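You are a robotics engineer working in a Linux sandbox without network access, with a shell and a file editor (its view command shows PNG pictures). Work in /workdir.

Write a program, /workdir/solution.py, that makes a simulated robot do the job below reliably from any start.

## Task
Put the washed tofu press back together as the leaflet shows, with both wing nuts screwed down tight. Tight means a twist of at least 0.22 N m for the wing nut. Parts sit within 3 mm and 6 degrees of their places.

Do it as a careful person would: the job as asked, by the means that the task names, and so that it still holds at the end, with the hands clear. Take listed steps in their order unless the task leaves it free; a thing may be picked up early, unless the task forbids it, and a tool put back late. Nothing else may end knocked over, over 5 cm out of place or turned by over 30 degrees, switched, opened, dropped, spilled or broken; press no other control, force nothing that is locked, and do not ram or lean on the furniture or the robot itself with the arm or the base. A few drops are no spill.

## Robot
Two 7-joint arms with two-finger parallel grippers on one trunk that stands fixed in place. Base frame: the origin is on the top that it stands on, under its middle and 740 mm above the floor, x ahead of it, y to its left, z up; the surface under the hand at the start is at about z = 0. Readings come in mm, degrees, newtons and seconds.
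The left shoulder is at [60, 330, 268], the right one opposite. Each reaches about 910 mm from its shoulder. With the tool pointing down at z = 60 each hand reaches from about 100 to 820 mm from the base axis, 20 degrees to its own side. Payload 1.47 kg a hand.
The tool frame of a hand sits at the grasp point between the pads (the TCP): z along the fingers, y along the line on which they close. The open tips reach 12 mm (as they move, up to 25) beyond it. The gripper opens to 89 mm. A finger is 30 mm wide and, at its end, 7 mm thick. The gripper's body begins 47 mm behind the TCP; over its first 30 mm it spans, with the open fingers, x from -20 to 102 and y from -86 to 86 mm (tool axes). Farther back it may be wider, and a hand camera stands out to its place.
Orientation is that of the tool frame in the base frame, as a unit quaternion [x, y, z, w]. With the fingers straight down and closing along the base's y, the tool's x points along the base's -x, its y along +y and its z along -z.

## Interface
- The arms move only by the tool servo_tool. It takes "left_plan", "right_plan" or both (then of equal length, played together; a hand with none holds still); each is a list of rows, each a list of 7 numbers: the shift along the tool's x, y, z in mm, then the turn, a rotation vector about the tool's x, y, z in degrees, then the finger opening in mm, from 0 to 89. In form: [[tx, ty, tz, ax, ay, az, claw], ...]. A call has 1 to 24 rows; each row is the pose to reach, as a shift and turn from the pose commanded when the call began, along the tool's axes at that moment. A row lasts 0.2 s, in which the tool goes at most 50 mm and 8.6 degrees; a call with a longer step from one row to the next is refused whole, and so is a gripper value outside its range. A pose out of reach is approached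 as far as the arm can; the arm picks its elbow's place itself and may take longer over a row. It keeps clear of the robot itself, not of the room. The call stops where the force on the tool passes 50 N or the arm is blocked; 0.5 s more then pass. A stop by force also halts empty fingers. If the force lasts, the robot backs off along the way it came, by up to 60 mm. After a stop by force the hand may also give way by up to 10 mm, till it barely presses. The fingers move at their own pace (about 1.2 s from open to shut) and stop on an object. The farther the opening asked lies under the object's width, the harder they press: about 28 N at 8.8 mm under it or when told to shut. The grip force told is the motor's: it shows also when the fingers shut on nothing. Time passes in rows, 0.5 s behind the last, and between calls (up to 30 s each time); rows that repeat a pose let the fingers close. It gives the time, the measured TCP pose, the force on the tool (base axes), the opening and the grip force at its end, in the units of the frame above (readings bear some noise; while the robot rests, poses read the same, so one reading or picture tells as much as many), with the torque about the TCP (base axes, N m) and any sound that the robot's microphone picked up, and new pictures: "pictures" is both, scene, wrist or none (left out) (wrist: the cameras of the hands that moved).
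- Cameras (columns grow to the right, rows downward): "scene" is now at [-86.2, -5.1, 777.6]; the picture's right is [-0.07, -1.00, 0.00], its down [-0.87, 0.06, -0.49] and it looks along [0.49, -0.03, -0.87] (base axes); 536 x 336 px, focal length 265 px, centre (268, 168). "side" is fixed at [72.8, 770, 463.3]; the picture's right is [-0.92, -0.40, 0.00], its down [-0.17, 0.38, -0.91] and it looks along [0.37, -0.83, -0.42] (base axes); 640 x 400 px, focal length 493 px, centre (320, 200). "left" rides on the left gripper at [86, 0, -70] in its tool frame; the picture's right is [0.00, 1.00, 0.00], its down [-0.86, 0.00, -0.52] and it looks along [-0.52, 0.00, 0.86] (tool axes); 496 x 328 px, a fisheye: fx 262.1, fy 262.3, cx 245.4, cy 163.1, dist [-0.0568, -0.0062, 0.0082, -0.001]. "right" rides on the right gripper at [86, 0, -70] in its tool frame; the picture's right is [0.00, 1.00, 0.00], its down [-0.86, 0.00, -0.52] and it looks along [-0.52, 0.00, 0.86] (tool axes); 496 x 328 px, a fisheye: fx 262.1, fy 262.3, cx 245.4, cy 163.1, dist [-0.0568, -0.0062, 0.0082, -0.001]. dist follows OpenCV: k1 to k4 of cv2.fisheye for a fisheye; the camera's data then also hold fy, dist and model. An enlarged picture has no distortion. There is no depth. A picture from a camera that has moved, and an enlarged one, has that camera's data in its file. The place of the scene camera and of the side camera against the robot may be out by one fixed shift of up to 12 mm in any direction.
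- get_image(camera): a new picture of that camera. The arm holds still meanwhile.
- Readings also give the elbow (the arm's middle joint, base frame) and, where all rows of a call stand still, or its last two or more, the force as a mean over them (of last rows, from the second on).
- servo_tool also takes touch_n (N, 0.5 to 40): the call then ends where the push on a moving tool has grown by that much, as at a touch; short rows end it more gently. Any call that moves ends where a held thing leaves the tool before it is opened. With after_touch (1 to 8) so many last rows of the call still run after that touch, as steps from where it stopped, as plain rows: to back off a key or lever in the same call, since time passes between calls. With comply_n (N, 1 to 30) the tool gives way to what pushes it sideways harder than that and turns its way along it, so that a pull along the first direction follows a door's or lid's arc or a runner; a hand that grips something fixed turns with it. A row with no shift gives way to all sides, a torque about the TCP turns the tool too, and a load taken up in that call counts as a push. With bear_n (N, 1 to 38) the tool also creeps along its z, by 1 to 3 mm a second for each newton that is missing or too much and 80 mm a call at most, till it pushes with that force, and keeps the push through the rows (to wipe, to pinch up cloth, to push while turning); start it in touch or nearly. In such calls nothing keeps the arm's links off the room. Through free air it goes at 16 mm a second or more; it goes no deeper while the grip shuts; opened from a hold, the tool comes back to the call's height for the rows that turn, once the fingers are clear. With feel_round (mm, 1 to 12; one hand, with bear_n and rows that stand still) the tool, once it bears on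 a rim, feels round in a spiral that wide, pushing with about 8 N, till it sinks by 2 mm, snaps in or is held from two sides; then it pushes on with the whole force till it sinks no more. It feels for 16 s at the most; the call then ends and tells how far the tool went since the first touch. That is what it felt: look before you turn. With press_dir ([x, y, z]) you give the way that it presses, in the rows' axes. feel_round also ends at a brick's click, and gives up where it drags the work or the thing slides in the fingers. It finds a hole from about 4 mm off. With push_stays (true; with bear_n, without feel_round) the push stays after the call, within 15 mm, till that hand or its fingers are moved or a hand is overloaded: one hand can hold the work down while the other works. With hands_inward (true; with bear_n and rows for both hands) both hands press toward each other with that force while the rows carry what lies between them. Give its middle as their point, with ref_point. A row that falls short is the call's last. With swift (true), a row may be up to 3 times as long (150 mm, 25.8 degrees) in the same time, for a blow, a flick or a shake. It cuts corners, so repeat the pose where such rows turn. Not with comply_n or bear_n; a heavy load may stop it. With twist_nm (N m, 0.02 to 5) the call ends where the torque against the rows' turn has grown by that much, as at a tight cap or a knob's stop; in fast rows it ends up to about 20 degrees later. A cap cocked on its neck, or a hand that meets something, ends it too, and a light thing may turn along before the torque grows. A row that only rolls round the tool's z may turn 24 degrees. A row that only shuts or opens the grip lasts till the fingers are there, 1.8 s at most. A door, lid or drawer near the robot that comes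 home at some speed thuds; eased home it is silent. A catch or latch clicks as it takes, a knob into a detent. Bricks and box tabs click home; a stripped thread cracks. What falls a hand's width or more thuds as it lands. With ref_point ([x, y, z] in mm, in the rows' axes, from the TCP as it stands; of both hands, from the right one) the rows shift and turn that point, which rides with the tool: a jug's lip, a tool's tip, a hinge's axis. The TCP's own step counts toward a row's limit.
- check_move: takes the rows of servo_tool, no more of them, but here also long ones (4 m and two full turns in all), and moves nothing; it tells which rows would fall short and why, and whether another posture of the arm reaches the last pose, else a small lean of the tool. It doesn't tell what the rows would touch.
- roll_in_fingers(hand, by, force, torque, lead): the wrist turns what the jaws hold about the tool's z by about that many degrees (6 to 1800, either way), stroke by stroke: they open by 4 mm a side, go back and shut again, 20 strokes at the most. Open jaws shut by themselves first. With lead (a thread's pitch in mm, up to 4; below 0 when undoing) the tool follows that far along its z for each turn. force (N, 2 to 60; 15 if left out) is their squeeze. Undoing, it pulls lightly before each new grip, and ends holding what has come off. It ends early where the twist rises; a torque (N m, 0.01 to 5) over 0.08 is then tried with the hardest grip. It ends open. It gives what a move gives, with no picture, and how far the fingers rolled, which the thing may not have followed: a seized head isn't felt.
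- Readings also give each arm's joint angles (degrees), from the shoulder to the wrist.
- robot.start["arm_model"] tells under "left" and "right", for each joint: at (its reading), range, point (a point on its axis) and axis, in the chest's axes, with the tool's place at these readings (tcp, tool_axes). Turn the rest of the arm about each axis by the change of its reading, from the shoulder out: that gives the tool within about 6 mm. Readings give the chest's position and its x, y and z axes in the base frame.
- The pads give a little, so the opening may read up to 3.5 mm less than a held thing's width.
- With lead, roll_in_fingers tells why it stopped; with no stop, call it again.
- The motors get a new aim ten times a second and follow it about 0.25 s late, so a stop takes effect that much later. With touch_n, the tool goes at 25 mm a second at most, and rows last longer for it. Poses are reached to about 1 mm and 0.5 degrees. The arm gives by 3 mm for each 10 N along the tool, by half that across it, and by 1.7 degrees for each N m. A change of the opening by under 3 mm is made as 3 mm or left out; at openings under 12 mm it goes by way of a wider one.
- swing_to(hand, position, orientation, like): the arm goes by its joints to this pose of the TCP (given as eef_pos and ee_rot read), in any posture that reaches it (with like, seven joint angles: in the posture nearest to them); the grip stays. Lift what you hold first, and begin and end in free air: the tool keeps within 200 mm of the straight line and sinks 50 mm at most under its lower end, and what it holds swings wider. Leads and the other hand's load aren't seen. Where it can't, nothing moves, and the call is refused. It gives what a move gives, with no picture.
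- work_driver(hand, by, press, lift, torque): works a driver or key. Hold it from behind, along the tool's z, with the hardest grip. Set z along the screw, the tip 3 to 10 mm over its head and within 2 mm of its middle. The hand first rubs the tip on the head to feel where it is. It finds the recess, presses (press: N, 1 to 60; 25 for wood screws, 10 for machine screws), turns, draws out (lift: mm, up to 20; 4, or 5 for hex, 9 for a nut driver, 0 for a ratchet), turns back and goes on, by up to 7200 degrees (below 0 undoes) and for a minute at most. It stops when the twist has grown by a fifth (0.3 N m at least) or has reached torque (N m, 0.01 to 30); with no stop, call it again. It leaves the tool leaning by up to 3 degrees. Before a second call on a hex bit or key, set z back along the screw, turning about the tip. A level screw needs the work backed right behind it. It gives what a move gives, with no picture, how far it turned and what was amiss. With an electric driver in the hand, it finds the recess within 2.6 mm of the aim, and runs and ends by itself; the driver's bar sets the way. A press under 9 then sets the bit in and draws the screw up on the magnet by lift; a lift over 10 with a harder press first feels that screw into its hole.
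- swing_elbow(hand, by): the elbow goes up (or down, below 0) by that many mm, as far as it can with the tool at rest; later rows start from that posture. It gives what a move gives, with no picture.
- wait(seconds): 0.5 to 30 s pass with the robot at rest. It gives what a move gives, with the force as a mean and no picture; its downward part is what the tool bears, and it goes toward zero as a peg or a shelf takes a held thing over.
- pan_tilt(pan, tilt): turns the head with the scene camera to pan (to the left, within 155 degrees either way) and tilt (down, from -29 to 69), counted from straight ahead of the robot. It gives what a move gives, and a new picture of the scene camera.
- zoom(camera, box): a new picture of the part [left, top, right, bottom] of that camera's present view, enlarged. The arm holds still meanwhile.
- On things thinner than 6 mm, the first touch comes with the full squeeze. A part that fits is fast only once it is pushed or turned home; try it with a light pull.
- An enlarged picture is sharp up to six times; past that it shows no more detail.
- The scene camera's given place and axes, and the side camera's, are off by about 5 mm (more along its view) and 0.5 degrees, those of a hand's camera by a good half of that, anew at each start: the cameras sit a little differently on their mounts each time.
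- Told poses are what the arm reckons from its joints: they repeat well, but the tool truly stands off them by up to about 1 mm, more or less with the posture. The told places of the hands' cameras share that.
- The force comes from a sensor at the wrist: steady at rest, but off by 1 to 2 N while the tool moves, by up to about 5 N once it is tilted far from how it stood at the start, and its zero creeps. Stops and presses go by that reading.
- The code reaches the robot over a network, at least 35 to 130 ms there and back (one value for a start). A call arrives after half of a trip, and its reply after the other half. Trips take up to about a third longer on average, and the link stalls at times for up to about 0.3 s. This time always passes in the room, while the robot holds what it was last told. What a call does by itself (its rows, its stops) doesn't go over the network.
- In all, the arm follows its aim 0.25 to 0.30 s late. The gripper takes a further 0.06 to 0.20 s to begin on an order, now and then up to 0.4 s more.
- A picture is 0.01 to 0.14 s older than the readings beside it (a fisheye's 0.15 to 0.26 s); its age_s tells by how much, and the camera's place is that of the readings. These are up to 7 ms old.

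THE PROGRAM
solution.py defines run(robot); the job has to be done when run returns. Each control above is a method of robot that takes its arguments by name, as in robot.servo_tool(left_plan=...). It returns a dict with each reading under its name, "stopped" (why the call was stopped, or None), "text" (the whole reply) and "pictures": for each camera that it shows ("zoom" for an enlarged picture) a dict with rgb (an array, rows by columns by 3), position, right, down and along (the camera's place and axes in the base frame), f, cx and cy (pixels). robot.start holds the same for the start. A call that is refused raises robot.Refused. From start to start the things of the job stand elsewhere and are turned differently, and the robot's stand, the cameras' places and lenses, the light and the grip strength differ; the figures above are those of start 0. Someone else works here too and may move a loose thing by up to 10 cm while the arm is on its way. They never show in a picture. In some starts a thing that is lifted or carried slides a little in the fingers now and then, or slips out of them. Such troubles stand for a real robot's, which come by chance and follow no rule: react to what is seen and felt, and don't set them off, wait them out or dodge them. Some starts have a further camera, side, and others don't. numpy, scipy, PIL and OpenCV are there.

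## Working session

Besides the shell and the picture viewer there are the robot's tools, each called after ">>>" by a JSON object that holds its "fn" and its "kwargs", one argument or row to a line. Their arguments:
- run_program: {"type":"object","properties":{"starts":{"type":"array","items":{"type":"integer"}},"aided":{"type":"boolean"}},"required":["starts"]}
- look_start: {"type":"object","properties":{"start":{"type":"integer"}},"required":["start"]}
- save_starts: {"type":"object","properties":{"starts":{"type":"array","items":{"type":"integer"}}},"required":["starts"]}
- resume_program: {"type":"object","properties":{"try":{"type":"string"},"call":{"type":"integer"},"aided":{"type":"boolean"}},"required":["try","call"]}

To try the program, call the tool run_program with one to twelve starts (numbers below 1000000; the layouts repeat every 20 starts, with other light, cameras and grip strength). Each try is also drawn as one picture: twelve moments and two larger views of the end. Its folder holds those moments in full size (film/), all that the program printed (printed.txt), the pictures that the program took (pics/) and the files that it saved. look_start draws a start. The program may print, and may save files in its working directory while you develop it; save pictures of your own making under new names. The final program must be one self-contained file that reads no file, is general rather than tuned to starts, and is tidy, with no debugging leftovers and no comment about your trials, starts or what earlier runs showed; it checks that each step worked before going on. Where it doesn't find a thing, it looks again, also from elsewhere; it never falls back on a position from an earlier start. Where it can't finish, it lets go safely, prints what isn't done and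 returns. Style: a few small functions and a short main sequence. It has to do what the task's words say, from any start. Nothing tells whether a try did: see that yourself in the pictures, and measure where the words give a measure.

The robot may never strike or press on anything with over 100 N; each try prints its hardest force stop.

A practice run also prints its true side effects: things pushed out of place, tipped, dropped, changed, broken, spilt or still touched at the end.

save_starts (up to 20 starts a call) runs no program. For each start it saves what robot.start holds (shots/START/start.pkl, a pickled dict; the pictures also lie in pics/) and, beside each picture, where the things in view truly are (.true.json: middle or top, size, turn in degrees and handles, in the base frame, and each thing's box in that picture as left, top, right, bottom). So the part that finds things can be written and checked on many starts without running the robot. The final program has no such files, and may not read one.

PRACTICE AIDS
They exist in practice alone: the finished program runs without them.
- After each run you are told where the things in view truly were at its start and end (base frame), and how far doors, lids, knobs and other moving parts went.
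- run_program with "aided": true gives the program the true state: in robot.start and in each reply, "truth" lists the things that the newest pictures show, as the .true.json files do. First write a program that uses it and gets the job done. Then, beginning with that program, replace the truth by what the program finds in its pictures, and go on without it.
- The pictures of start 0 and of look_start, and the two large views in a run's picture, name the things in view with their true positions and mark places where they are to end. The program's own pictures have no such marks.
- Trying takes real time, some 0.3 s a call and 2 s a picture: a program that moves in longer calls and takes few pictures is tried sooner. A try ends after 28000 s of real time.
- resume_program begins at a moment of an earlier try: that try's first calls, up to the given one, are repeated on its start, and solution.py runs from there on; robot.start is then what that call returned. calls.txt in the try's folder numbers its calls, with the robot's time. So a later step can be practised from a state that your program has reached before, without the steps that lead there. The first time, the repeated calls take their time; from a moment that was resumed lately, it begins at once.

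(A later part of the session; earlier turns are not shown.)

```bash
cd /workdir/dev; cat p4_detect.py p5_arm.py
```

```text
from p2_shapes import *
from p3_fit import *
# ---------------------------------------------------------------- finding things in a picture

Sighting = collections.namedtuple("Sighting", "merit pose")
BINS = 8


def overhead(views, points, pixel):
    """Joins views from one place into one that looks straight down on the points, with that many mm to a pixel."""
    eye = views[0].pose[:3, 3]
    ground = (points[:, :2] - eye[:2]) * eye[2] / np.maximum(eye[2] - points[:, 2:], eye[2] / 3)
    low, high = np.clip([ground.min(0) - 10, ground.max(0) + 10], [[-900], [-880]], [[1180], [1200]])
    xs, ys = np.arange(low[0], high[0], pixel), np.arange(high[1], low[1], -pixel)
    grid = np.stack(np.broadcast_arrays(xs + eye[0], ys[:, None] + eye[1], 0.0), -1)
    rgb, depth = np.zeros(grid.shape, np.float32), np.full(grid.shape[:2], -np.inf)
    for view in views:
        pixels = view.project(grid).astype(np.float32)
        inside = np.minimum(pixels + 1, np.array(view.rgb.shape[1::-1]) - pixels).min(2)
        inside = np.where(view.contains(pixels, 0), inside, np.minimum(inside, 0))
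        part = cv2.remap(view.rgb, pixels[..., 0], pixels[..., 1], cv2.INTER_LINEAR, borderMode=cv2.BORDER_REPLICATE)
        rgb[inside > depth], depth = part[inside > depth], np.maximum(depth, inside)
    joined = View({"position": eye, "right": (1, 0, 0), "down": (0, -1, 0), "along": (0, 0, -1), "rgb": rgb,
                   "f": eye[2] / pixel, "cx": 0.5 - low[0] / pixel, "cy": 0.5 + high[1] / pixel},
                  blockers=views[0].blockers)
    joined.shown = cv2.morphologyEx(np.uint8(depth > 0), cv2.MORPH_CLOSE, np.ones((5, 5))) > 0
    return joined


def silhouette(view, items):
    mask = np.zeros(view.shown.shape, np.uint8)
    for shape, pose in items:
        for hull in shape.hulls:
            pixels = np.clip(view.project(apply(pose, hull.points)), -30000, 30000).astype(np.int32)
            cv2.fillConvexPoly(mask, cv2.convexHull(pixels), 1)
    return mask > 0


def open_ground(view, others):
    """Where the view shows the table and what lies on it."""
    return view.shown & ~silhouette(view, view.blockers + [item for item in others if item[0] is LEAFLET])


def edge_maps(view, others, slack):
    """For each direction, how near each pixel is to an edge that the other things don't account for."""
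    gain = 100 / 8 / (view.smooth.mean(2, keepdims=True) + 100)
    across, down = (cv2.Sobel(view.smooth, -1, *order) * gain for order in ((1, 0), (0, 1)))
    known = np.zeros(view.shown.shape, np.uint8)
    for shape, pose in others:
        for pixel in view.project(apply(pose, view.visible_edges(shape, pose, without(others, pose))[0])):
            cv2.circle(known, pixel.round().astype(int).tolist(), 2, 1, -1)
    ground, size, maps = open_ground(view, others), (2 * slack + 1,) * 2, []
    for angle in np.arange(BINS) * np.pi / BINS:
        along, normal = (norm(across * np.cos(a) + down * np.sin(a), axis=2) for a in (angle, angle + np.pi / 2))
        strength = np.clip((normal - 1.5 * along - 1) / 4, 0, 1) * (ground & (known == 0))
        strength = np.maximum(strength, 0.35 * (~ground | (known > 0))).astype(np.float32)
        maps.append(cv2.blur(cv2.dilate(strength, cv2.getStructuringElement(cv2.MORPH_ELLIPSE, size)), size))
    return np.float32(maps - 0.3 * np.mean(maps, axis=0))


def without(items, pose):
    return [item for item in items if item[1] is not pose]


@functools.lru_cache(None)
def template(kind, direction):
    """A spread of the edge points that show from that direction."""
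    eye = kind.middle + 600 * unit(np.array(direction, float))
    points, ways = kind.edges_from(eye)
    shown = np.flatnonzero(~kind.hides(eye, points, -0.08))
    chosen = shown[np.linspace(0, len(shown) - 1, 70).astype(int)]
    return points[chosen], ways[chosen]


def best_match(kind, pose, view, maps, offsets):
    """The score and the pose where the kind's edges match best, among shifts of the pose along the table."""
    eye = view.pose[:3, 3]
    points, ways = template(kind, tuple(np.round(4 * unit(apply(inv(pose), eye) - kind.middle))))
    points = apply(pose, points)
    pixels = view.project(points)
    along = view.project(points + 0.1 * ways @ pose[:3, :3].T) - pixels
    bins = np.round(np.arctan2(along[:, 1], along[:, 0]) / np.pi * BINS).astype(int) % BINS
    moves = offsets * view.f / np.maximum(eye[2] - points[:, 2:], 20)
    columns = np.clip(pixels[:, :1] + moves + 0.5, 0, maps.shape[2] - 1).astype(int)
    rows = np.clip(pixels[:, 1:] - moves + 0.5, 0, maps.shape[1] - 1).astype(int) + bins[:, None] * maps.shape[1]
    scores = maps.take(rows[:, None] * maps.shape[2] + columns[:, :, None]).mean(0)
    x, y = np.unravel_index(scores.argmax(), scores.shape)
    return Sighting(scores[x, y], shift(offsets[x], offsets[y]) @ pose)


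def candidates(kind, view, maps, spots, offsets):
    """Rough poses of the kind about the spots, the likeliest first."""
    step, found = np.degrees(1.5 * (offsets[1] - offsets[0]) / kind.extent.max()), []
    for rest in kind.rests:
        twofold = any((rest @ twin @ inv(rest))[2, 2] > 0.99 for twin in kind.twins[1:])
        yaws = np.arange(-45, 45, step) if kind is LEAFLET else np.arange(0, 180 if twofold else 360, step)
        for spot in spots:
            matches = [best_match(kind, upright(*spot, yaw) @ rest, view, maps, offsets) for yaw in yaws]
            scores = np.array([match.merit for match in matches])
            peaks = (scores >= np.roll(scores, 1)) & (scores >= np.roll(scores, -1))
            found += [match for match, peak in zip(matches, peaks) if peak]
    return sorted(found, key=lambda match: -match.merit)


def metal_spots(view, others):
    """Points on the table where something small is much bluer than its surroundings."""
    blue = np.uint8(np.clip(500 * (view.smooth[..., 2] + 5) / (view.smooth.sum(2) + 15), 0, 255))
    lifted = cv2.morphologyEx(cv2.GaussianBlur(blue, (0, 0), 1.2), cv2.MORPH_TOPHAT, np.ones((35, 35)))
    metal = cv2.GaussianBlur(np.float32(np.minimum(lifted, 30) * open_ground(view, others)), (0, 0), 8)
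    rows, columns = np.nonzero((metal == cv2.dilate(metal, np.ones((31, 31)))) & (metal > 4))
    order, eye = np.argsort(-metal[rows, columns])[:8], view.pose[:3, 3]
    offsets = (np.c_[columns, rows][order] - view.centre) * (1, -1) * (eye[2] - 13) / view.f
    return np.c_[eye[:2] + offsets, np.full(len(order), 4.0)]


def levelled(spread, pose):
    """A spread along and about the table's axes, told in the pose's own."""
    return np.sqrt(np.reshape(spread, (2, 3)) ** 2 @ pose[:3, :3] ** 2).ravel()


def examine(kind, guess, view, spread, others):
    """The fitted pose and its merit: the share of its edges that were found, less where little of it is in view."""
    pose = fit(kind, guess, [view], levelled(spread, guess), others)[0]
    pose, share, _ = fit(kind, pose, [view], levelled(spread, pose) / 2, others)
    eye = apply(inv(pose), view.pose[:3, 3])
    whole = (~kind.hides(eye, kind.edges_from(eye)[0], -0.08)).sum()
    return Sighting(share * min(1.0, 0.3 + 1.2 * len(view.visible_edges(kind, pose, others)[0]) / whole), pose)


def intrudes(kind, pose, others):
    """Whether a good part of the thing would lie inside the others."""
    points = apply(pose, kind.skin)
    depth = np.min([points[:, 2] + 5] + [shape.distance(apply(inv(at), points)) + 4 * (shape in BOARDS) for shape, at in others], axis=0)
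    return (depth < 2).mean() > 0.35


def locate(kind, view, area, others):
    """The best sighting of a thing of that kind whose middle lies in the area, given by two opposite corners."""
    low, high = np.array(area, float)
    reach = norm(kind.extent[:2])
    volume = box_corners(*zip(low - reach, high + reach), (0, 2 * kind.extent[2] + 20))
    above = overhead([view], volume, 1.0 if kind is NUT else 1.5)
    if kind is NUT:
        spots = [spot for spot in metal_spots(above, others) if (spot[:2] > low).all() and (spot[:2] < high).all()]
        maps, offsets, spread = edge_maps(above, others, 1), np.arange(-12, 13, 2.0), (2, 2, 3, 6, 6, 6)
    else:
        loose = kind in PARTS
        spots = [(x, y, 8 * loose) for x in np.arange(low[0], high[0], 100) + 50 for y in np.arange(low[1], high[1], 100) + 50]
        maps, offsets = edge_maps(above, others, 2), np.arange(-48, 49, 4.0)
        spread = (4, 4, 5, 4, 4, 2.5) if loose else (4, 4, 2, 0.5, 0.5, 2)
    tried, best = [], Sighting(0.0, None)
    for score, guess in candidates(kind, above, maps, spots, offsets):
        if len(tried) == 8:
            break
        if all(max(gap_between(guess @ twin, earlier)) > 12 for earlier in tried for twin in kind.twins):
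            tried.append(guess)
            sighting = examine(kind, guess, view, spread, others)
            if DBG: print('   ', kind.name, round(float(score), 2), round(sighting.merit, 2), sighting.pose[:3, 3].round(), round(yaw_of(sighting.pose)), round(tilt_of(sighting.pose)), intrudes(kind, sighting.pose, others))  #D
            if sighting.merit > best.merit and (kind not in PARTS or not intrudes(kind, sighting.pose, others)):
                best = sighting
    return best
DBG = False  #D
from p4_detect import *
# ---------------------------------------------------------------- the arms

MOUNT = shift(86.2, 0, -70.5) @ turn("y", -31.1) @ turn("z", 90)
OPEN = 89


class Trouble(Exception):
    """A step did not work out."""


class Moved(Trouble):
    """The base is no longer where the step was aimed."""


class NoWay(Trouble):
    """The arm can't go where it should."""


def pointing_down(x, y, z, yaw, lean=0.0):
    """A tool pose with the camera on the side of the yaw."""
    return upright(x, y, z, yaw) @ turn("x", 180) @ turn("y", lean)


class Chain:
    """An arm's kinematics, for many postures at once."""

    def __init__(self, model, chest):
        self.rest, self.limits = np.array(model["at"]), np.array(model["range"]) + (4, -4)
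        self.points, self.axes = apply(chest, model["point"]), unit(np.array(model["axis"])) @ chest[:3, :3].T
        self.tool = shift(*model["tcp"])
        self.tool[:3, :3] = Rotation.from_matrix(np.array(model["tool_axes"]).T).as_matrix()
        self.tool = chest @ self.tool

    def forward(self, angles):
        """The tool's poses, and each joint's place and axis."""
        frames, points, axes = np.tile(np.eye(4), (len(angles), 1, 1)), [], []
        for point, axis, angle in zip(self.points, self.axes, np.radians(angles - self.rest).T):
            points.append(frames[:, :3, :3] @ point + frames[:, :3, 3])
            axes.append(frames[:, :3, :3] @ axis)
            step = np.tile(np.eye(4), (len(angles), 1, 1))
            step[:, :3, :3] = Rotation.from_rotvec(angle[:, None] * axis).as_matrix()
            step[:, :3, 3] = point - step[:, :3, :3] @ point
            frames = frames @ step
        return frames @ self.tool, np.stack(points, 1), np.stack(axes, 1)

    def links(self, angles):
        """Points along the forearm and the wrist."""
        tools, points, axes = self.forward(angles)
        elbow, wrist = points[:, 3], points[:, 5]
        forearm = axes[:, 4] * ((elbow - wrist) * axes[:, 4]).sum(1, keepdims=True)
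        neck = tools[:, :3, 3] - 240 * tools[:, :3, 2]
        return np.stack([wrist + part * forearm for part in np.linspace(0, 1, 8)] + [elbow, points[:, 6], neck], 1)

    def housing(self, points, axes):
        """Where the upper arm starts, to one side of the shoulder."""
        return points[..., 1, :] + 90 * axes[..., 1, :] * np.sign(self.axes[0, 2])

    def clears_itself(self, angles, carried):
        """Whether the points that the tool carries stay off the shoulder and the upper arm."""
        tools, points, axes = self.forward(angles)
        spots = carried @ tools[:, :3, :3].transpose(0, 2, 1) + tools[:, None, :3, 3]
        housing, clear = self.housing(points, axes), np.ones(len(angles), bool)
        for end in (points[:, 1], points[:, 2]):
            span, offsets = (end - housing)[:, None], spots - housing[:, None]
            along = np.clip((offsets * span).sum(2, keepdims=True) / (span ** 2).sum(2, keepdims=True), 0, 1)
            clear &= norm(offsets - along * span, axis=2).min(1) > 66
        return clear

    def bulk(self, angles):
        """The room that the upper arm and the forearm take in one posture, with the margin that the robot keeps."""
        _, (points,), (axes,) = self.forward(angles[None])
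        housing = self.housing(points, axes)
        ball = 80 * unit(np.delete(box_corners(*[(-1, 0, 1)] * 3), 13, 0))
        bulk = Shape()
        for ends in ([points[1], housing], [housing, points[2]], [points[3], points[5]], [points[5], points[6]]):
            bulk.solid(np.vstack([end + ball for end in ends]))
        return bulk

    def solve(self, goals, seeds):
        """Joint angles for each goal, keeping the elbow's swivel near its seed, and whether they reach it."""
        angles = seeds.copy()
        for count in range(45):
            tools, points, axes = self.forward(angles)
            turns = Rotation.from_matrix(goals[:, :3, :3] @ tools[:, :3, :3].transpose(0, 2, 1)).as_rotvec()
            error = np.c_[goals[:, :3, 3] - tools[:, :3, 3], 200 * turns]
            rates = np.concatenate([np.cross(axes, tools[:, None, :3, 3] - points), 200 * axes], 2)
            pinned = (angles <= self.limits[:, 0]) | (angles >= self.limits[:, 1])
            pinned[:, 6] = False
            rates[pinned] *= 0.3
            swivel = np.zeros_like(angles)
            swivel[:, 2] = np.radians(seeds - angles)[:, 2] * 0.2 * (count < 30)
            error_left = error - np.einsum("nj,njk->nk", swivel, rates)
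            push = np.linalg.solve(rates.transpose(0, 2, 1) @ rates + 100 * np.eye(6), error_left[..., None])
            step = np.degrees((rates @ push)[..., 0] + swivel)
            angles += step * np.minimum(1, 20 / np.maximum(np.abs(step).max(1, keepdims=True), 1e-9))
            angles[:, :6] = np.clip(angles[:, :6], *self.limits[:6].T)
        angles[:, 6] = (angles[:, 6] + 180) % 360 - 180
        return angles, (norm(error, axis=1) < 1) & (np.abs(angles[:, 6]) < self.limits[6, 1])

    def postures(self, goals):
        """Several postures for each goal, with how awkward they are; infinite where they don't reach it."""
        styles = np.array([(0, 0, 70), (50, 0, 70), (-50, 0, 70), (30, 140, -40), (-30, -140, -40),
                           (30, -140, -40), (-30, 140, -40)], float)
        away = goals[:, :3, 3] - 250 * goals[:, :3, 2] - self.points[0]
        seeds = np.tile([0.0, 10, 0, 130, 0, 0, 0], (len(goals), len(styles), 1))
        seeds[..., 0] = np.degrees(np.arctan2(away[:, 1:2], away[:, :1])) * np.sign(self.axes[0, 2]) - styles[:, 0]
        seeds[..., 2], seeds[..., 4], seeds[..., 5] = styles.T
        angles, reached = self.solve(np.repeat(goals, len(styles), 0), seeds.reshape(-1, 7))
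        slack = np.minimum(angles - self.limits[:, 0], self.limits[:, 1] - angles)
        awkward = (np.exp(-slack / 6).sum(1) * 4 + (angles[:, 2] / 60) ** 2 + (angles[:, 4] / 120) ** 2
                   + 3 * np.exp(-np.abs(angles[:, 5]) / 12) + 8 * np.exp((10 - angles[:, 3]) / 30))
        return angles.reshape(len(goals), -1, 7), np.where(reached, awkward, np.inf).reshape(len(goals), -1)


class Arm:
    """One arm with its gripper and its camera."""

    def __init__(self, robot, name):
        self.robot, self.name, self.reply = robot, name, robot.start
        chest = shift(*robot.start["chest position"])
        chest[:3, :3] = np.array(robot.start["chest axes"]).T
        self.chain = Chain(robot.start["arm_model"][name], chest)
        self.shoulder = self.chain.points[0]
        self.side = np.sign(self.shoulder[1])
        self.rest_pose = pointing_down(self.shoulder[0] - 60, self.shoulder[1] + 400 * self.side, 240, 60 * self.side)
        self.lens = robot.start["pictures"][name]
        self.aim, self.opening = self.pose, OPEN
        self.correction, self.bias, self.blockers = np.eye(4), np.eye(4), []
        self.held, self.hold, self.width = None, None, None
        self.refused = []

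    def reading(self, name):
        return np.array(self.reply[f"{self.name}_{name}"])

    @property
    def pose(self):
        pose = shift(*self.reading("eef_pos"))
        pose[:3, :3] = Rotation.from_quat(self.reading("ee_rot")).as_matrix()
        return pose

    @property
    def angles(self):
        return self.reading("joint angles")

    @property
    def gap(self):
        return float(self.reading("finger_gap"))

    @property
    def load_pose(self):
        return self.pose @ self.bias @ self.hold

    def check_hold(self):
        if self.held and abs(self.gap - self.width) > 5:
            thing, self.held = self.held, None
            thing.pose = self.load_pose
            thing.lose()
            raise Trouble(f"the {thing.kind.name} slipped out")

    def rows_to(self, goal, step, degrees):
        six = untwist(inv(self.aim) @ goal)
        count = int(max(1, np.ceil(norm(six[:3]) / step), np.ceil(norm(six[3:]) / degrees)))
        return [[*(six * (row + 1) / count), self.opening] for row in range(min(count, 24))], count <= 24

    def play(self, rows, **options):
        """Runs the rows; tells whether they ran to their end."""
        self.reply = self.robot.servo_tool(**{f"{self.name}_plan": np.array(rows, float).tolist()}, **options)
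        self.aim = self.aim @ twist(rows[-1][:6])
        distance, angle = gap_between(self.aim, self.pose)
        arrived = not self.reply["stopped"] and distance < 4 and angle < 3
        if not arrived or "bear_n" in options or "comply_n" in options:
            self.aim = self.pose
        return arrived

    def line(self, goal, step=30.0, degrees=8.0, **options):
        """Moves straight to the goal; tells whether it got there."""
        while True:
            rows, last = self.rows_to(goal, step, degrees)
            arrived = self.play(rows, **options)
            if last or not arrived:
                return arrived

    def reaches(self, goal):
        rows = np.array(self.rows_to(goal, 15, 8)[0]).tolist()
        return "fall short" not in self.robot.check_move(**{f"{self.name}_plan": rows})["text"]

    def go(self, goal, step=30.0):
        if not self.line(goal, step):
            raise Trouble(f"the {self.name} hand was held up: {self.reply['stopped'] or 'out of reach'}")

    def fingers(self, opening):
        self.opening = float(np.clip(opening, 0, OPEN))
        self.play([[0, 0, 0, 0, 0, 0, self.opening]])

    def swing(self, goal, angles):
        """Goes by the joints; where the robot refuses, the way is taken in halves."""
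        try:
            self.reply = self.robot.swing_to(hand=self.name, position=goal[:3, 3].tolist(), like=angles.tolist(),
                                             orientation=Rotation.from_matrix(goal[:3, :3]).as_quat().tolist())
        except self.robot.Refused as refusal:
            note("swing refused", self.angles, angles)  #D
            if np.abs(angles - self.angles)[:6].max() < 25:
                raise NoWay(f"the {self.name} arm finds no way: {refusal}") from None
            middle = (self.angles + angles) / 2
            self.swing(self.chain.forward(middle[None])[0][0], middle)
            self.swing(goal, angles)
        self.aim = self.pose
        if self.reply["stopped"]:
            raise Trouble(f"the {self.name} arm was held up: {self.reply['stopped']}")

    def box_round(self, points):
        """The part of the fisheye picture whose enlargement shows the points."""
        local = apply(inv(self.pose @ MOUNT @ self.correction), points)
        flat = np.clip(local[:, :2] / np.maximum(local[:, 2:], 20), -0.85, 0.85)
        half = np.ptp(flat, axis=0).max() / 2 + 0.06
        square = (flat.min(0) + flat.max(0)) / 2 + half * np.array([(-1, -1), (1, -1), (1, 1), (-1, 1)])
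        angles = np.arctan(norm(square, axis=1, keepdims=True))
        pixels = unit(square) * angles * (1 + self.lens["dist"][0] * angles ** 2) * self.lens["f"]
        columns, rows = np.sort(pixels + (self.lens["cx"], self.lens["cy"]), axis=0).T
        height, width = self.lens["rgb"].shape[:2]
        left, top = np.clip([columns[1], rows[1]], 0, [width - 40, height - 40])
        right, bottom = np.clip([columns[2], rows[2]], [left + 40, top + 40], [width, height])
        return [float(value) for value in (left, top, right, bottom)]

    def look(self, points, settle=True):
        if settle:
            self.reply = self.robot.wait(seconds=0.5)
            self.check_hold()
        picture = self.robot.zoom(camera=self.name, box=self.box_round(points))["pictures"]["zoom"]
        view = View(picture, self.correction)
        view.tool = view.told @ inv(MOUNT)
        view.gap = self.gap  #D
        view.blockers = [(hand_shape(round(self.gap), False), view.tool)] + self.blockers
        self.bias = inv(self.pose) @ view.tool
        if self.held:
            self.held.pose = self.load_pose
        return view
```

```bash
cd /workdir/dev; cat p6_cell.py p7_look.py
```

```text
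from p5_arm import *
# ---------------------------------------------------------------- the table with all that is on it; ways and grasps

TRAVEL_HEIGHTS = (105.0, 170.0, 230.0, 300.0)
Grasp = collections.namedtuple("Grasp", "tool width cost play", defaults=[14])
Plan = collections.namedtuple("Plan", "cost arm grasp angles target")


class Thing:
    """A thing's pose is None while it is not known; its seat is its pose on the base, once it is there."""

    def __init__(self, kind, pose=None):
        self.kind, self.pose, self.seat = kind, pose, None
        self.aimed_at, self.sought_at = None, []

    @property
    def middle(self):
        return apply(self.pose, self.kind.middle)

    @property
    def outline(self):
        return apply(self.pose, self.kind.corners)

    def lose(self):
        self.sought_at.append(self.pose)
        self.pose = self.seat = None


def clearance(points, obstacles, limit=25.0):
    """The least distance of the points from the table and the obstacles, up to the limit."""
    columns = np.ascontiguousarray(points.T)
    low, high = columns.min(1), columns.max(1)
    least = min(limit, low[2])
    for shape, pose in obstacles:
        axes, middle = pose[:3, :3], apply(pose, shape.middle)
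        if (np.abs(middle - (low + high) / 2) < np.abs(axes) @ shape.extent + (high - low) / 2 + least).all():
            local = axes.T @ (columns - middle[:, None])
            near = local[:, (np.abs(local) < shape.extent[:, None] + least).all(0)]
            if near.size:
                least = min(least, shape.distance(near.T + shape.middle).min())
    return least


def column(shape, x, y, levels):
    for (low, high), radius in levels:
        shape.solid(np.vstack([circle((x, y, z), radius, 12) for z in (low, high)]))


class Cell:
    """The robot and what it knows of the things on the table."""

    def __init__(self, robot):
        self.robot = robot
        self.arms = [Arm(robot, "left"), Arm(robot, "right")]
        self.things = [Thing(kind) for kind in (LEAFLET, BASE, LONG_WALL, LONG_WALL, SHORT_WALL, SHORT_WALL, LID, BAR,
                                                FLOOR, NUT, NUT, *BOARDS)]
        self.head_correction = np.eye(4)
        self.body, self.mast = Shape(), Shape()
        self.parked = {arm: [] for arm in self.arms}
        column(self.body, 0, 0, [((0, 70), 56), ((70, 300), 36)])
        column(self.mast, 0, 0, [((300, 800), 36)])
        for arm in self.arms:
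            column(self.body, *arm.shoulder[:2], [((0, 14), 65), ((14, 190), 48), ((190, 340), 66)])
            arm.blockers = [(self.body, np.eye(4))]
        self.frame = [(self.body, np.eye(4)), (self.mast, np.eye(4))]
        self.rests = {arm: self.postures(arm, [arm.rest_pose])[0][0] for arm in self.arms}
        self.parked = {arm: [(arm.chain.bulk(self.rests[arm]), np.eye(4))] for arm in self.arms}

    def of(self, *kinds):
        return [thing for thing in self.things if thing.kind in kinds]

    @property
    def base(self):
        return self.of(BASE)[0]

    def set_base(self, pose):
        self.base.pose = pose
        for thing in self.things:
            if thing.seat is not None:
                thing.pose = pose @ thing.seat

    def holder(self, thing=None):
        """The arm that holds the thing, or anything."""
        return next((arm for arm in self.arms if arm.held and thing in (None, arm.held)), None)

    def other(self, arm):
        return self.arms[arm is self.arms[0]]

    def around(self, *left_out):
        """Shape and pose of each thing on the table."""
        left_out += tuple(arm.held for arm in self.arms)
        return [(thing.kind, thing.pose) for thing in self.things if thing not in left_out and thing.pose is not None]

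    def obstacles(self, *left_out):
        return self.around(*left_out) + self.frame

    def occluders(self, thing):
        """All that may hide the thing, with what the hands hold."""
        return [(other.kind, other.pose) for other in self.things if other is not thing and other.pose is not None]

    def postures(self, arm, poses, lift=0.0):
        """For each pose the arm's best posture and its cost, which is infinite where there is none.

        The arm must also be able to rise from there by the lift.
        """
        poses = np.array(poses)
        angles, costs = arm.chain.postures(poses)
        costs += np.abs(angles - arm.angles).mean(2) / 100
        for refused in arm.refused:
            costs[np.abs(angles - refused).max(2) < 20] = np.inf
        left = np.nonzero(costs < np.inf)
        if len(left[0]):
            costs[left] += self.tightness(arm, angles[left])
            if lift:
                higher, reached = arm.chain.solve(raised(poses[left[0]], lift), angles[left])
                costs[left] += np.where(reached, self.tightness(arm, higher), np.inf)
        best = np.arange(len(costs)), costs.argmin(1)
        return angles[best], costs[best]

    def tightness(self, arm, angles):
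        """The cost of the arm's nearness to tall things and to the robot, for each posture."""
        points = arm.chain.links(angles).reshape(-1, 3)
        room = points[:, 2].copy()
        for shape, pose in self.obstacles() + self.parked[self.other(arm)]:
            if apply(pose, shape.corners)[:, 2].max() > 100:
                room = np.minimum(room, shape.distance(apply(inv(pose), points)))
        room = room.reshape(len(angles), -1).min(1) - 52
        clear = (room > 0) & arm.chain.clears_itself(angles, hand_shape(OPEN).corners[::2])
        return np.where(clear, 2 * np.exp(-np.abs(room) / 15), np.inf)

    def carried(self, arm):
        """Points on the hand and on what it holds, in the tool's frame."""
        points = hand_shape(round(arm.gap)).skin
        return points if arm.held is None else np.vstack([points, apply(arm.hold, arm.held.kind.skin)])

    def swing_is_free(self, arm, start, end):
        other, points = self.other(arm), self.carried(arm)
        robot = self.frame + [(other.chain.bulk(other.angles), np.eye(4)), (hand_shape(OPEN), other.pose)]
        path = np.linspace(start, end, int(np.abs(end - start).max() / 4) + 2)
        spots = (apply(pose, points) for pose in arm.chain.forward(path)[0])
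        return (arm.chain.clears_itself(path, points[::3]).all()
                and clearance(arm.chain.links(path).reshape(-1, 3), self.around() + robot, 60) > 48
                and all(spot[:, 2].min() > TRAVEL_HEIGHTS[0] - 20 and clearance(spot, self.around()) > 20
                        and clearance(spot, robot) > 5 for spot in spots))

    def stations(self, arm, pose, angles):
        """Poses and postures straight above the pose, from which or to which the arm may swing."""
        lowest = apply(pose, self.carried(arm))[:, 2].min()
        lifts = np.unique(np.maximum(np.array(TRAVEL_HEIGHTS) - lowest, 0))
        poses = np.array([raised(pose, lift) for lift in lifts])
        postures, reached = arm.chain.solve(poses, np.tile(angles, (len(poses), 1)))
        return list(zip(lifts[reached], poses[reached], postures[reached]))

    def hop(self, arm, goal, angles, detour=True):
        """Rises, swings over to the goal in the given posture, and stays above it."""
        ways = itertools.product(self.stations(arm, arm.aim, arm.angles), self.stations(arm, goal, angles))
        for (lift, start, before), (_, end, after) in sorted(ways, key=lambda way: way[0][0] + way[1][0]):
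            if self.swing_is_free(arm, before, after) and (lift < 3 or arm.reaches(start)):
                if lift >= 3:
                    arm.go(start, 40)
                return arm.swing(end, after)
        if not detour:
            raise NoWay(f"the {arm.name} arm has no free way")
        halt = pointing_down(arm.shoulder[0] + 350, arm.shoulder[1], 220, 0)
        self.hop(arm, halt, self.postures(arm, [halt])[0][0], False)
        self.hop(arm, goal, angles, False)

    def travel(self, arm, goal, angles=None):
        """Brings the tool to the goal over the top of everything, with the other arm out of the way if it is idle."""
        if angles is None:
            (angles,), (cost,) = self.postures(arm, [goal])
            if cost == np.inf:
                raise NoWay(f"the {arm.name} arm doesn't reach")
        distance, angle = gap_between(arm.aim, goal)
        if distance > 25 or angle > 20 or np.abs(angles - arm.angles).max() > 60:
            if self.other(arm).held is None:
                self.park(self.other(arm))
            self.hop(arm, goal, angles)
        if not arm.reaches(goal):
            raise NoWay(f"the {arm.name} arm can't get down there")
        arm.go(goal, 40)
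        arm.check_hold()

    def park(self, arm):
        if gap_between(arm.aim, arm.rest_pose)[0] > 100:
            self.hop(arm, arm.rest_pose, self.rests[arm])


@functools.lru_cache(None)
def grasps_of(kind):
    """Ways to pinch the part from an edge of a pair of its faces, with how much each is disliked."""
    grasps = []
    for frame, width, half_x, half_z in kind.pinches:
        for quarter in range(4):
            along, across = (half_x, half_z) if quarter % 2 == 0 else (half_z, half_x)
            edge = frame @ turn("y", 90 * quarter) @ shift(z=-across)
            depths = [depth for depth in (26, 21, 17, 14, 10.5, 7) if depth < 2 * across]
            offsets = [offset for offset in range(-54, 55, 6) if abs(offset) <= max(0, along - 8)]
            for offset, depth, lean, spin in itertools.product(offsets, depths, range(-45, 46, 15), (0, 180)):
                tool = edge @ shift(offset, 0, depth) @ turn("y", lean) @ turn("z", spin) @ shift(z=-finger_reach(width))
                cost = (offset / 20) ** 2 + abs(lean) / 30 + 5 * (1 - depth / depths[0]) + 3 * (quarter % 2)
                grasps.append(Grasp(tool, width, cost))
    return grasps


@functools.lru_cache(None)
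def swept_hand(width, play):
    """Points of the hand as it closes on that width from that much wider."""
    opening = min(OPEN, round(width + play))
    return hand_shape(opening).skin + (0, 0, finger_reach(width) - finger_reach(opening))


def crowding(points, tool, obstacles):
    """The cost of the hand's nearness to the obstacles; the finger tips may come close to what lies under them."""
    if clearance(apply(raised(tool, 1.2), points), obstacles, 3) < 2.4:
        return np.inf
    return 10 / max(clearance(apply(raised(tool, 10), points), obstacles, 12), 1)


def slant(tool):
    return 180 - tilt_of(tool)


def plans_for(cell, thing, start, targets, grasps, steepest=50, breadth=3.5):
    """Ways to take the thing from the start and bring it to one of the targets, the best first."""
    options = []
    for grasp in grasps:
        first = slant(start @ grasp.tool)
        for target in targets if first < 50 else ():
            last = slant(target @ grasp.tool)
            if last < steepest:
                options.append((grasp.cost + (first / 45) ** 2 + (last / 45) ** 2, grasp, target))
    options.sort(key=lambda option: option[0])
    obstacles, plans = cell.obstacles(thing), []
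    for batch in range(0, len(options), 120):
        if plans and options[batch][0] + 7 > plans[0].cost + breadth:
            break
        free = []
        for cost, grasp, target in options[batch:batch + 120]:
            cost += crowding(swept_hand(grasp.width, 8), target @ grasp.tool, obstacles)
            if cost < np.inf:
                hand = swept_hand(grasp.width, grasp.play)
                cost += crowding(hand, start @ grasp.tool, obstacles)
                if cost < np.inf and thing.kind.distance(apply(grasp.tool, hand)).min() > 3:
                    free.append((cost, grasp, target))
        for arm in cell.arms if free else ():
            angles, first = cell.postures(arm, [start @ grasp.tool for _, grasp, _ in free], 110)
            last = cell.postures(arm, [target @ grasp.tool for _, grasp, target in free], 110)[1]
            plans += [Plan(cost + first[k] + last[k], arm, grasp, angles[k], target)
                      for k, (cost, grasp, target) in enumerate(free) if first[k] + last[k] < np.inf]
        plans.sort(key=lambda plan: plan.cost)
    return plans


def free_places(cell, thing, attitude):
    """Poses in that attitude on open, level ground, some on either side of the table."""
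    corners = apply(attitude, thing.kind.corners)
    low, high = corners.min(0), corners.max(0)
    attitude = shift(*-(low + high)[:2] / 2, -low[2]) @ attitude
    ground = box_corners(*[np.linspace(-half, half, int(half / 4)) for half in (high - low)[:2] / 2 + 22], [0])
    obstacles, places = cell.obstacles(thing), []
    boards = [item for item in obstacles if item[0] in BOARDS]
    for side in SIDES:
        spots = sorted(itertools.product(range(160, 520, 30), range(side * 90, side * 500, side * 30)),
                       key=lambda spot: norm(np.subtract(spot, (380, side * 280))))
        poses = (upright(*spot, z, yaw) for spot in spots for z in (8, 0) for yaw in range(0, 360, 30))
        level = (pose for pose in poses if clearance(apply(raised(pose, 5), ground), obstacles) > 4.5
                 and (pose[2, 3] == 0 or any(board.distance(apply(inv(at) @ raised(pose, -4), ground)).max() < 0
                                             for board, at in boards)))
        places += [pose @ attitude for pose in itertools.islice(level, 20)]
    return places
from p6_cell import *
# ---------------------------------------------------------------- looking

TABLE = ((20, -600), (620, 600))
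LOOKOUTS = ((270, 370), (310, -360), (330, 0), (130, 170), (130, -170), (480, 330), (480, -330), (150, 480), (150, -480))
SURE, LIKELY = 0.68, 0.55


def surest(sightings):
    return max(sightings, key=lambda sighting: sighting.merit)


def square(middle, half):
    return middle[:2] - half, middle[:2] + half


def outward(arm, point):
    return np.degrees(np.arctan2(*(point[1::-1] - arm.shoulder[1::-1])))


def face(cell, arm, point, distance, slants):
    """Aims the hand's camera at the point with the first of these swivels and leans that works, if any does."""
    for swivel, lean in slants:
        eye = pointing_down(0, 0, 0, outward(arm, point) + swivel, lean) @ MOUNT
        eye[:3, 3] = point - distance * eye[:3, 2]
        if clearance(apply(eye @ inv(MOUNT), cell.carried(arm)), cell.obstacles(), 30) > 25:
            try:
                cell.travel(arm, eye @ inv(MOUNT))
                return True
            except NoWay:
                pass
    return False


def face_anyhow(cell, point, distance, first_swivel=0):
    """Gives the arm that then looks at the point, or None."""
    slants = [(first_swivel + swivel, lean) for swivel in (0, 50, -50, 110, -110) for lean in (0, 20, 35)]
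    arms = [cell.holder()] if cell.holder() else sorted(cell.arms, key=lambda arm: norm(arm.aim[:3, 3] - point))
    return next((arm for arm in arms if face(cell, arm, point, distance, slants)), None)


def overview(cell):
    """The table as the head sees it, joined from enlarged tiles."""
    for arm in cell.arms:
        cell.park(arm)
    whole = View(cell.robot.pan_tilt(pan=0, tilt=62)["pictures"]["scene"])
    volume = box_corners((-20, 900), (-640, 660), (0, 60))
    pixels = np.clip(whole.project(volume), 0, whole.shown.shape[::-1])
    xs, ys = (np.linspace(low, high, count).tolist() for low, high, count in zip(pixels.min(0), pixels.max(0), (5, 4)))
    blockers = cell.frame[:1] + [item for arm in cell.arms for item in cell.parked[arm]]
    tiles = [cell.robot.zoom(camera="scene", box=[xs[i], ys[j], xs[i + 1], ys[j + 1]])["pictures"]["zoom"]
             for i in range(4) for j in range(3)]
    view = overhead([View(tile, blockers=blockers) for tile in tiles], volume, 0.9)
    view.pose = cell.head_correction @ view.pose
    return view


def lookout(cell, spot, swivel=0):
    """The surroundings of the spot as a hand sees them from high up, or None."""
    point = np.array([*spot[:2], 0.0])
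    arm = face_anyhow(cell, point, 440, swivel)
    if arm is None:
        return None
    camera = arm.pose @ MOUNT
    tiles = [arm.look(apply(camera, 400 * box_corners((0, 0.72 * x), (-0.1, y), [1])), settle=(x, y) == (-1, -0.8))
             for x in SIDES for y in (-0.8, 0.6)]
    return overhead(tiles, box_corners(*zip(*square(point, 330)), (0, 70)), 0.9)


def pick_out(cell, things, view, area):
    """Notes the poses of those unknown things that the view shows."""
    for thing in things:
        if thing.pose is None:
            merit, pose = locate(thing.kind, view, area, cell.occluders(thing))
            note("locate", thing.kind.name, merit, *([] if pose is None else [pose[:3, 3], yaw_of(pose), tilt_of(pose)]))  #D
            if merit > SURE and sum(gap_between(pose, earlier)[0] < 15 for earlier in thing.sought_at) < 2:
                thing.pose = pose
    dump("pick_out", view, cell.around())  #D


def seek(cell, thing):
    """Looks for the thing where it was last, then with the head, then from further places."""
    last = [pose[:2, 3] for pose in thing.sought_at[-1:]]
    spots = sorted(np.array(LOOKOUTS), key=lambda spot: sum(norm(spot - place) for place in last))
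    for spot, swivel in [(place, 0) for place in last] + [(None, 0)] + [(spot, swivel) for swivel in (0, 90) for spot in spots]:
        view = lookout(cell, spot, swivel) if spot is not None else None if cell.holder() else overview(cell)
        if view is not None:
            pick_out(cell, [thing], view, TABLE if spot is None else square(spot, 250))
        if thing.pose is not None:
            return
    raise Trouble(f"the {thing.kind.name} is nowhere to be seen")


def refind(cell, arm, thing):
    """Looks at the thing from where the hand is; it is lost if it doesn't show there."""
    kind, others = thing.kind, cell.occluders(thing)
    view = arm.look(apply(thing.pose, kind.middle + box_corners(*zip(-kind.extent - 6, kind.extent + 6))))
    guesses = [thing.pose @ turn("z", roll) for roll in ((0, -20, 20, -38, 38) if kind is NUT else (0,))]
    spread = (2, 2, 2, 6, 6, 6) if kind is NUT else (4, 4, 4, 4, 4, 3)
    best = surest(examine(kind, guess, view, spread, others) for guess in guesses)
    if best.merit < SURE:
        best = surest([best, locate(kind, view, square(thing.middle, 50), others)])
    dump("refind", view, [(kind, best.pose)], kind.name, best.merit, untwist(inv(thing.pose) @ best.pose), others=others)  #D
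    if best.merit > LIKELY:
        thing.pose = best.pose
    else:
        thing.lose()


def measure_base(cell, view, spread=(1.5, 1.5, 0.7, 0.2, 0.2, 0.7)):
    """Corrects the base's pose from the view; where it has been moved, finds it anew and tells so."""
    base, before = cell.base, cell.base.pose
    pose, share, _ = fit(BASE, before, [view], spread, cell.occluders(base))
    dump("base", view, [(BASE, pose)], share, untwist(inv(before) @ pose), others=cell.occluders(base))  #D
    if share < LIKELY:
        base.lose()
        try:
            seek(cell, base)
            pose = min((base.pose @ twin for twin in BASE.twins), key=lambda twin: gap_between(twin, before)[1])
        finally:
            base.pose = before
        pose = upright(*pose[:2, 3], 0, yaw_of(pose))
        base.sought_at.clear()
    cell.set_base(pose)
    return share >= LIKELY


def calibrate(cell, arm):
    """Finds how the hand's camera sits on its mount, from views of the base from several sides."""
    base, sightings, spread = cell.base, [], (9, 9, 6, 1, 1, 2)
    for slants in (((-110, 0), (-90, 10), (-130, 20)), ((0, 20), (30, 30), (-30, 30)),
                   ((110, 0), (90, 10), (130, 20)), ((0, -15), (40, -15), (-40, -15), (0, 0))):
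        if face(cell, arm, base.pose[:3, 3], 310, slants):
            view = arm.look(base.outline)
            guess = fit(BASE, base.pose, [view], spread, cell.occluders(base))[0]
            pose, share, information = fit(BASE, guess, [view], spread, cell.occluders(base))
            dump("cal", view, [(BASE, pose)], share)  #D
            if share < LIKELY:
                measure_base(cell, view)
                raise Trouble("the base was not where it had been")
            sightings.append((view.told, inv(view.pose) @ pose, information))

    def stand(x):
        return upright(*base.pose[:2, 3], 0, yaw_of(base.pose)) @ upright(*x[6:8], 0, x[8])

    def misfits(x):
        rows = [x[:6] / (3, 3, 5, 0.3, 0.3, 0.3)]
        for told, seen, information in sightings:
            doubt = np.linalg.cholesky(inv(information) + np.diag(np.repeat([0.15, 0.03], 3) ** 2))
            rows.append(np.linalg.solve(doubt, untwist(inv(stand(x)) @ told @ twist(x[:6]) @ seen)))
        return np.concatenate(rows)

    best = least_squares(misfits, np.zeros(9))
    note("calibrated", arm.name, best.x, best.cost)  #D
    if len(sightings) < 3 or best.cost > 400:
        raise Trouble(f"the {arm.name} camera's views of the base don't agree")
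    arm.correction, base.pose = twist(best.x[:6]), stand(best.x)


def align_head(cell, view):
    """Shifts the head's camera so that the base shows where the hands found it."""
    pose, share, _ = fit(BASE, cell.base.pose, [view], (9, 9, 12, 0.7, 0.7, 2))
    for _ in range(2 if share > SURE else 0):
        correction = shift(*(cell.base.pose - pose)[:3, 3])
        view.pose, cell.head_correction = correction @ view.pose, correction @ cell.head_correction
        pose = fit(BASE, correction @ pose, [view], (4, 4, 12, 0.7, 0.7, 1))[0]
    note("head", share, cell.head_correction[:3, 3])  #D


def find_boards(cell, view):
    """A board is told by the walls that stand in its cleats."""
    for kind, wall_kind, slots in ((FIRST_BOARD, LONG_WALL, (shift(0, 15, 8), shift(0, 95, 8))),
                                   (SECOND_BOARD, SHORT_WALL, (upright(-95, -65, 8, 90), upright(-30, -65, 8, 90)))):
        (board,) = cell.of(kind)
        walls = [upright(*wall.pose[:2, 3], 8, yaw_of(wall.pose)) for wall in cell.of(wall_kind) if wall.pose is not None]
        guesses = [wall @ twin @ inv(slot) for wall in walls for twin in wall_kind.twins for slot in slots]
        if board.pose is None and guesses:
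            merit, pose = surest(examine(kind, guess, view, (5, 5, 1, 0.3, 0.3, 1.5), cell.occluders(board)) for guess in guesses)
            note("board", merit, pose[:3, 3], yaw_of(pose))  #D
            board.pose = upright(*pose[:2, 3], 0, yaw_of(pose)) if merit > LIKELY else None


def sharpen(cell, view):
    """Improves the poses of the loose things that the view shows well."""
    for thing in cell.of(*PARTS, *BOARDS):
        if thing.pose is not None:
            flat = thing.kind in BOARDS
            merit, pose = examine(thing.kind, thing.pose, view, (3, 3, 0.3, 0.1, 0.1, 1) if flat else (3, 3, 3, 3, 3, 2),
                                  cell.occluders(thing))
            if merit > SURE:
                note("sharpen", thing.kind.name, merit, apply(pose, thing.kind.middle) - thing.middle)  #D
                thing.pose = pose
```

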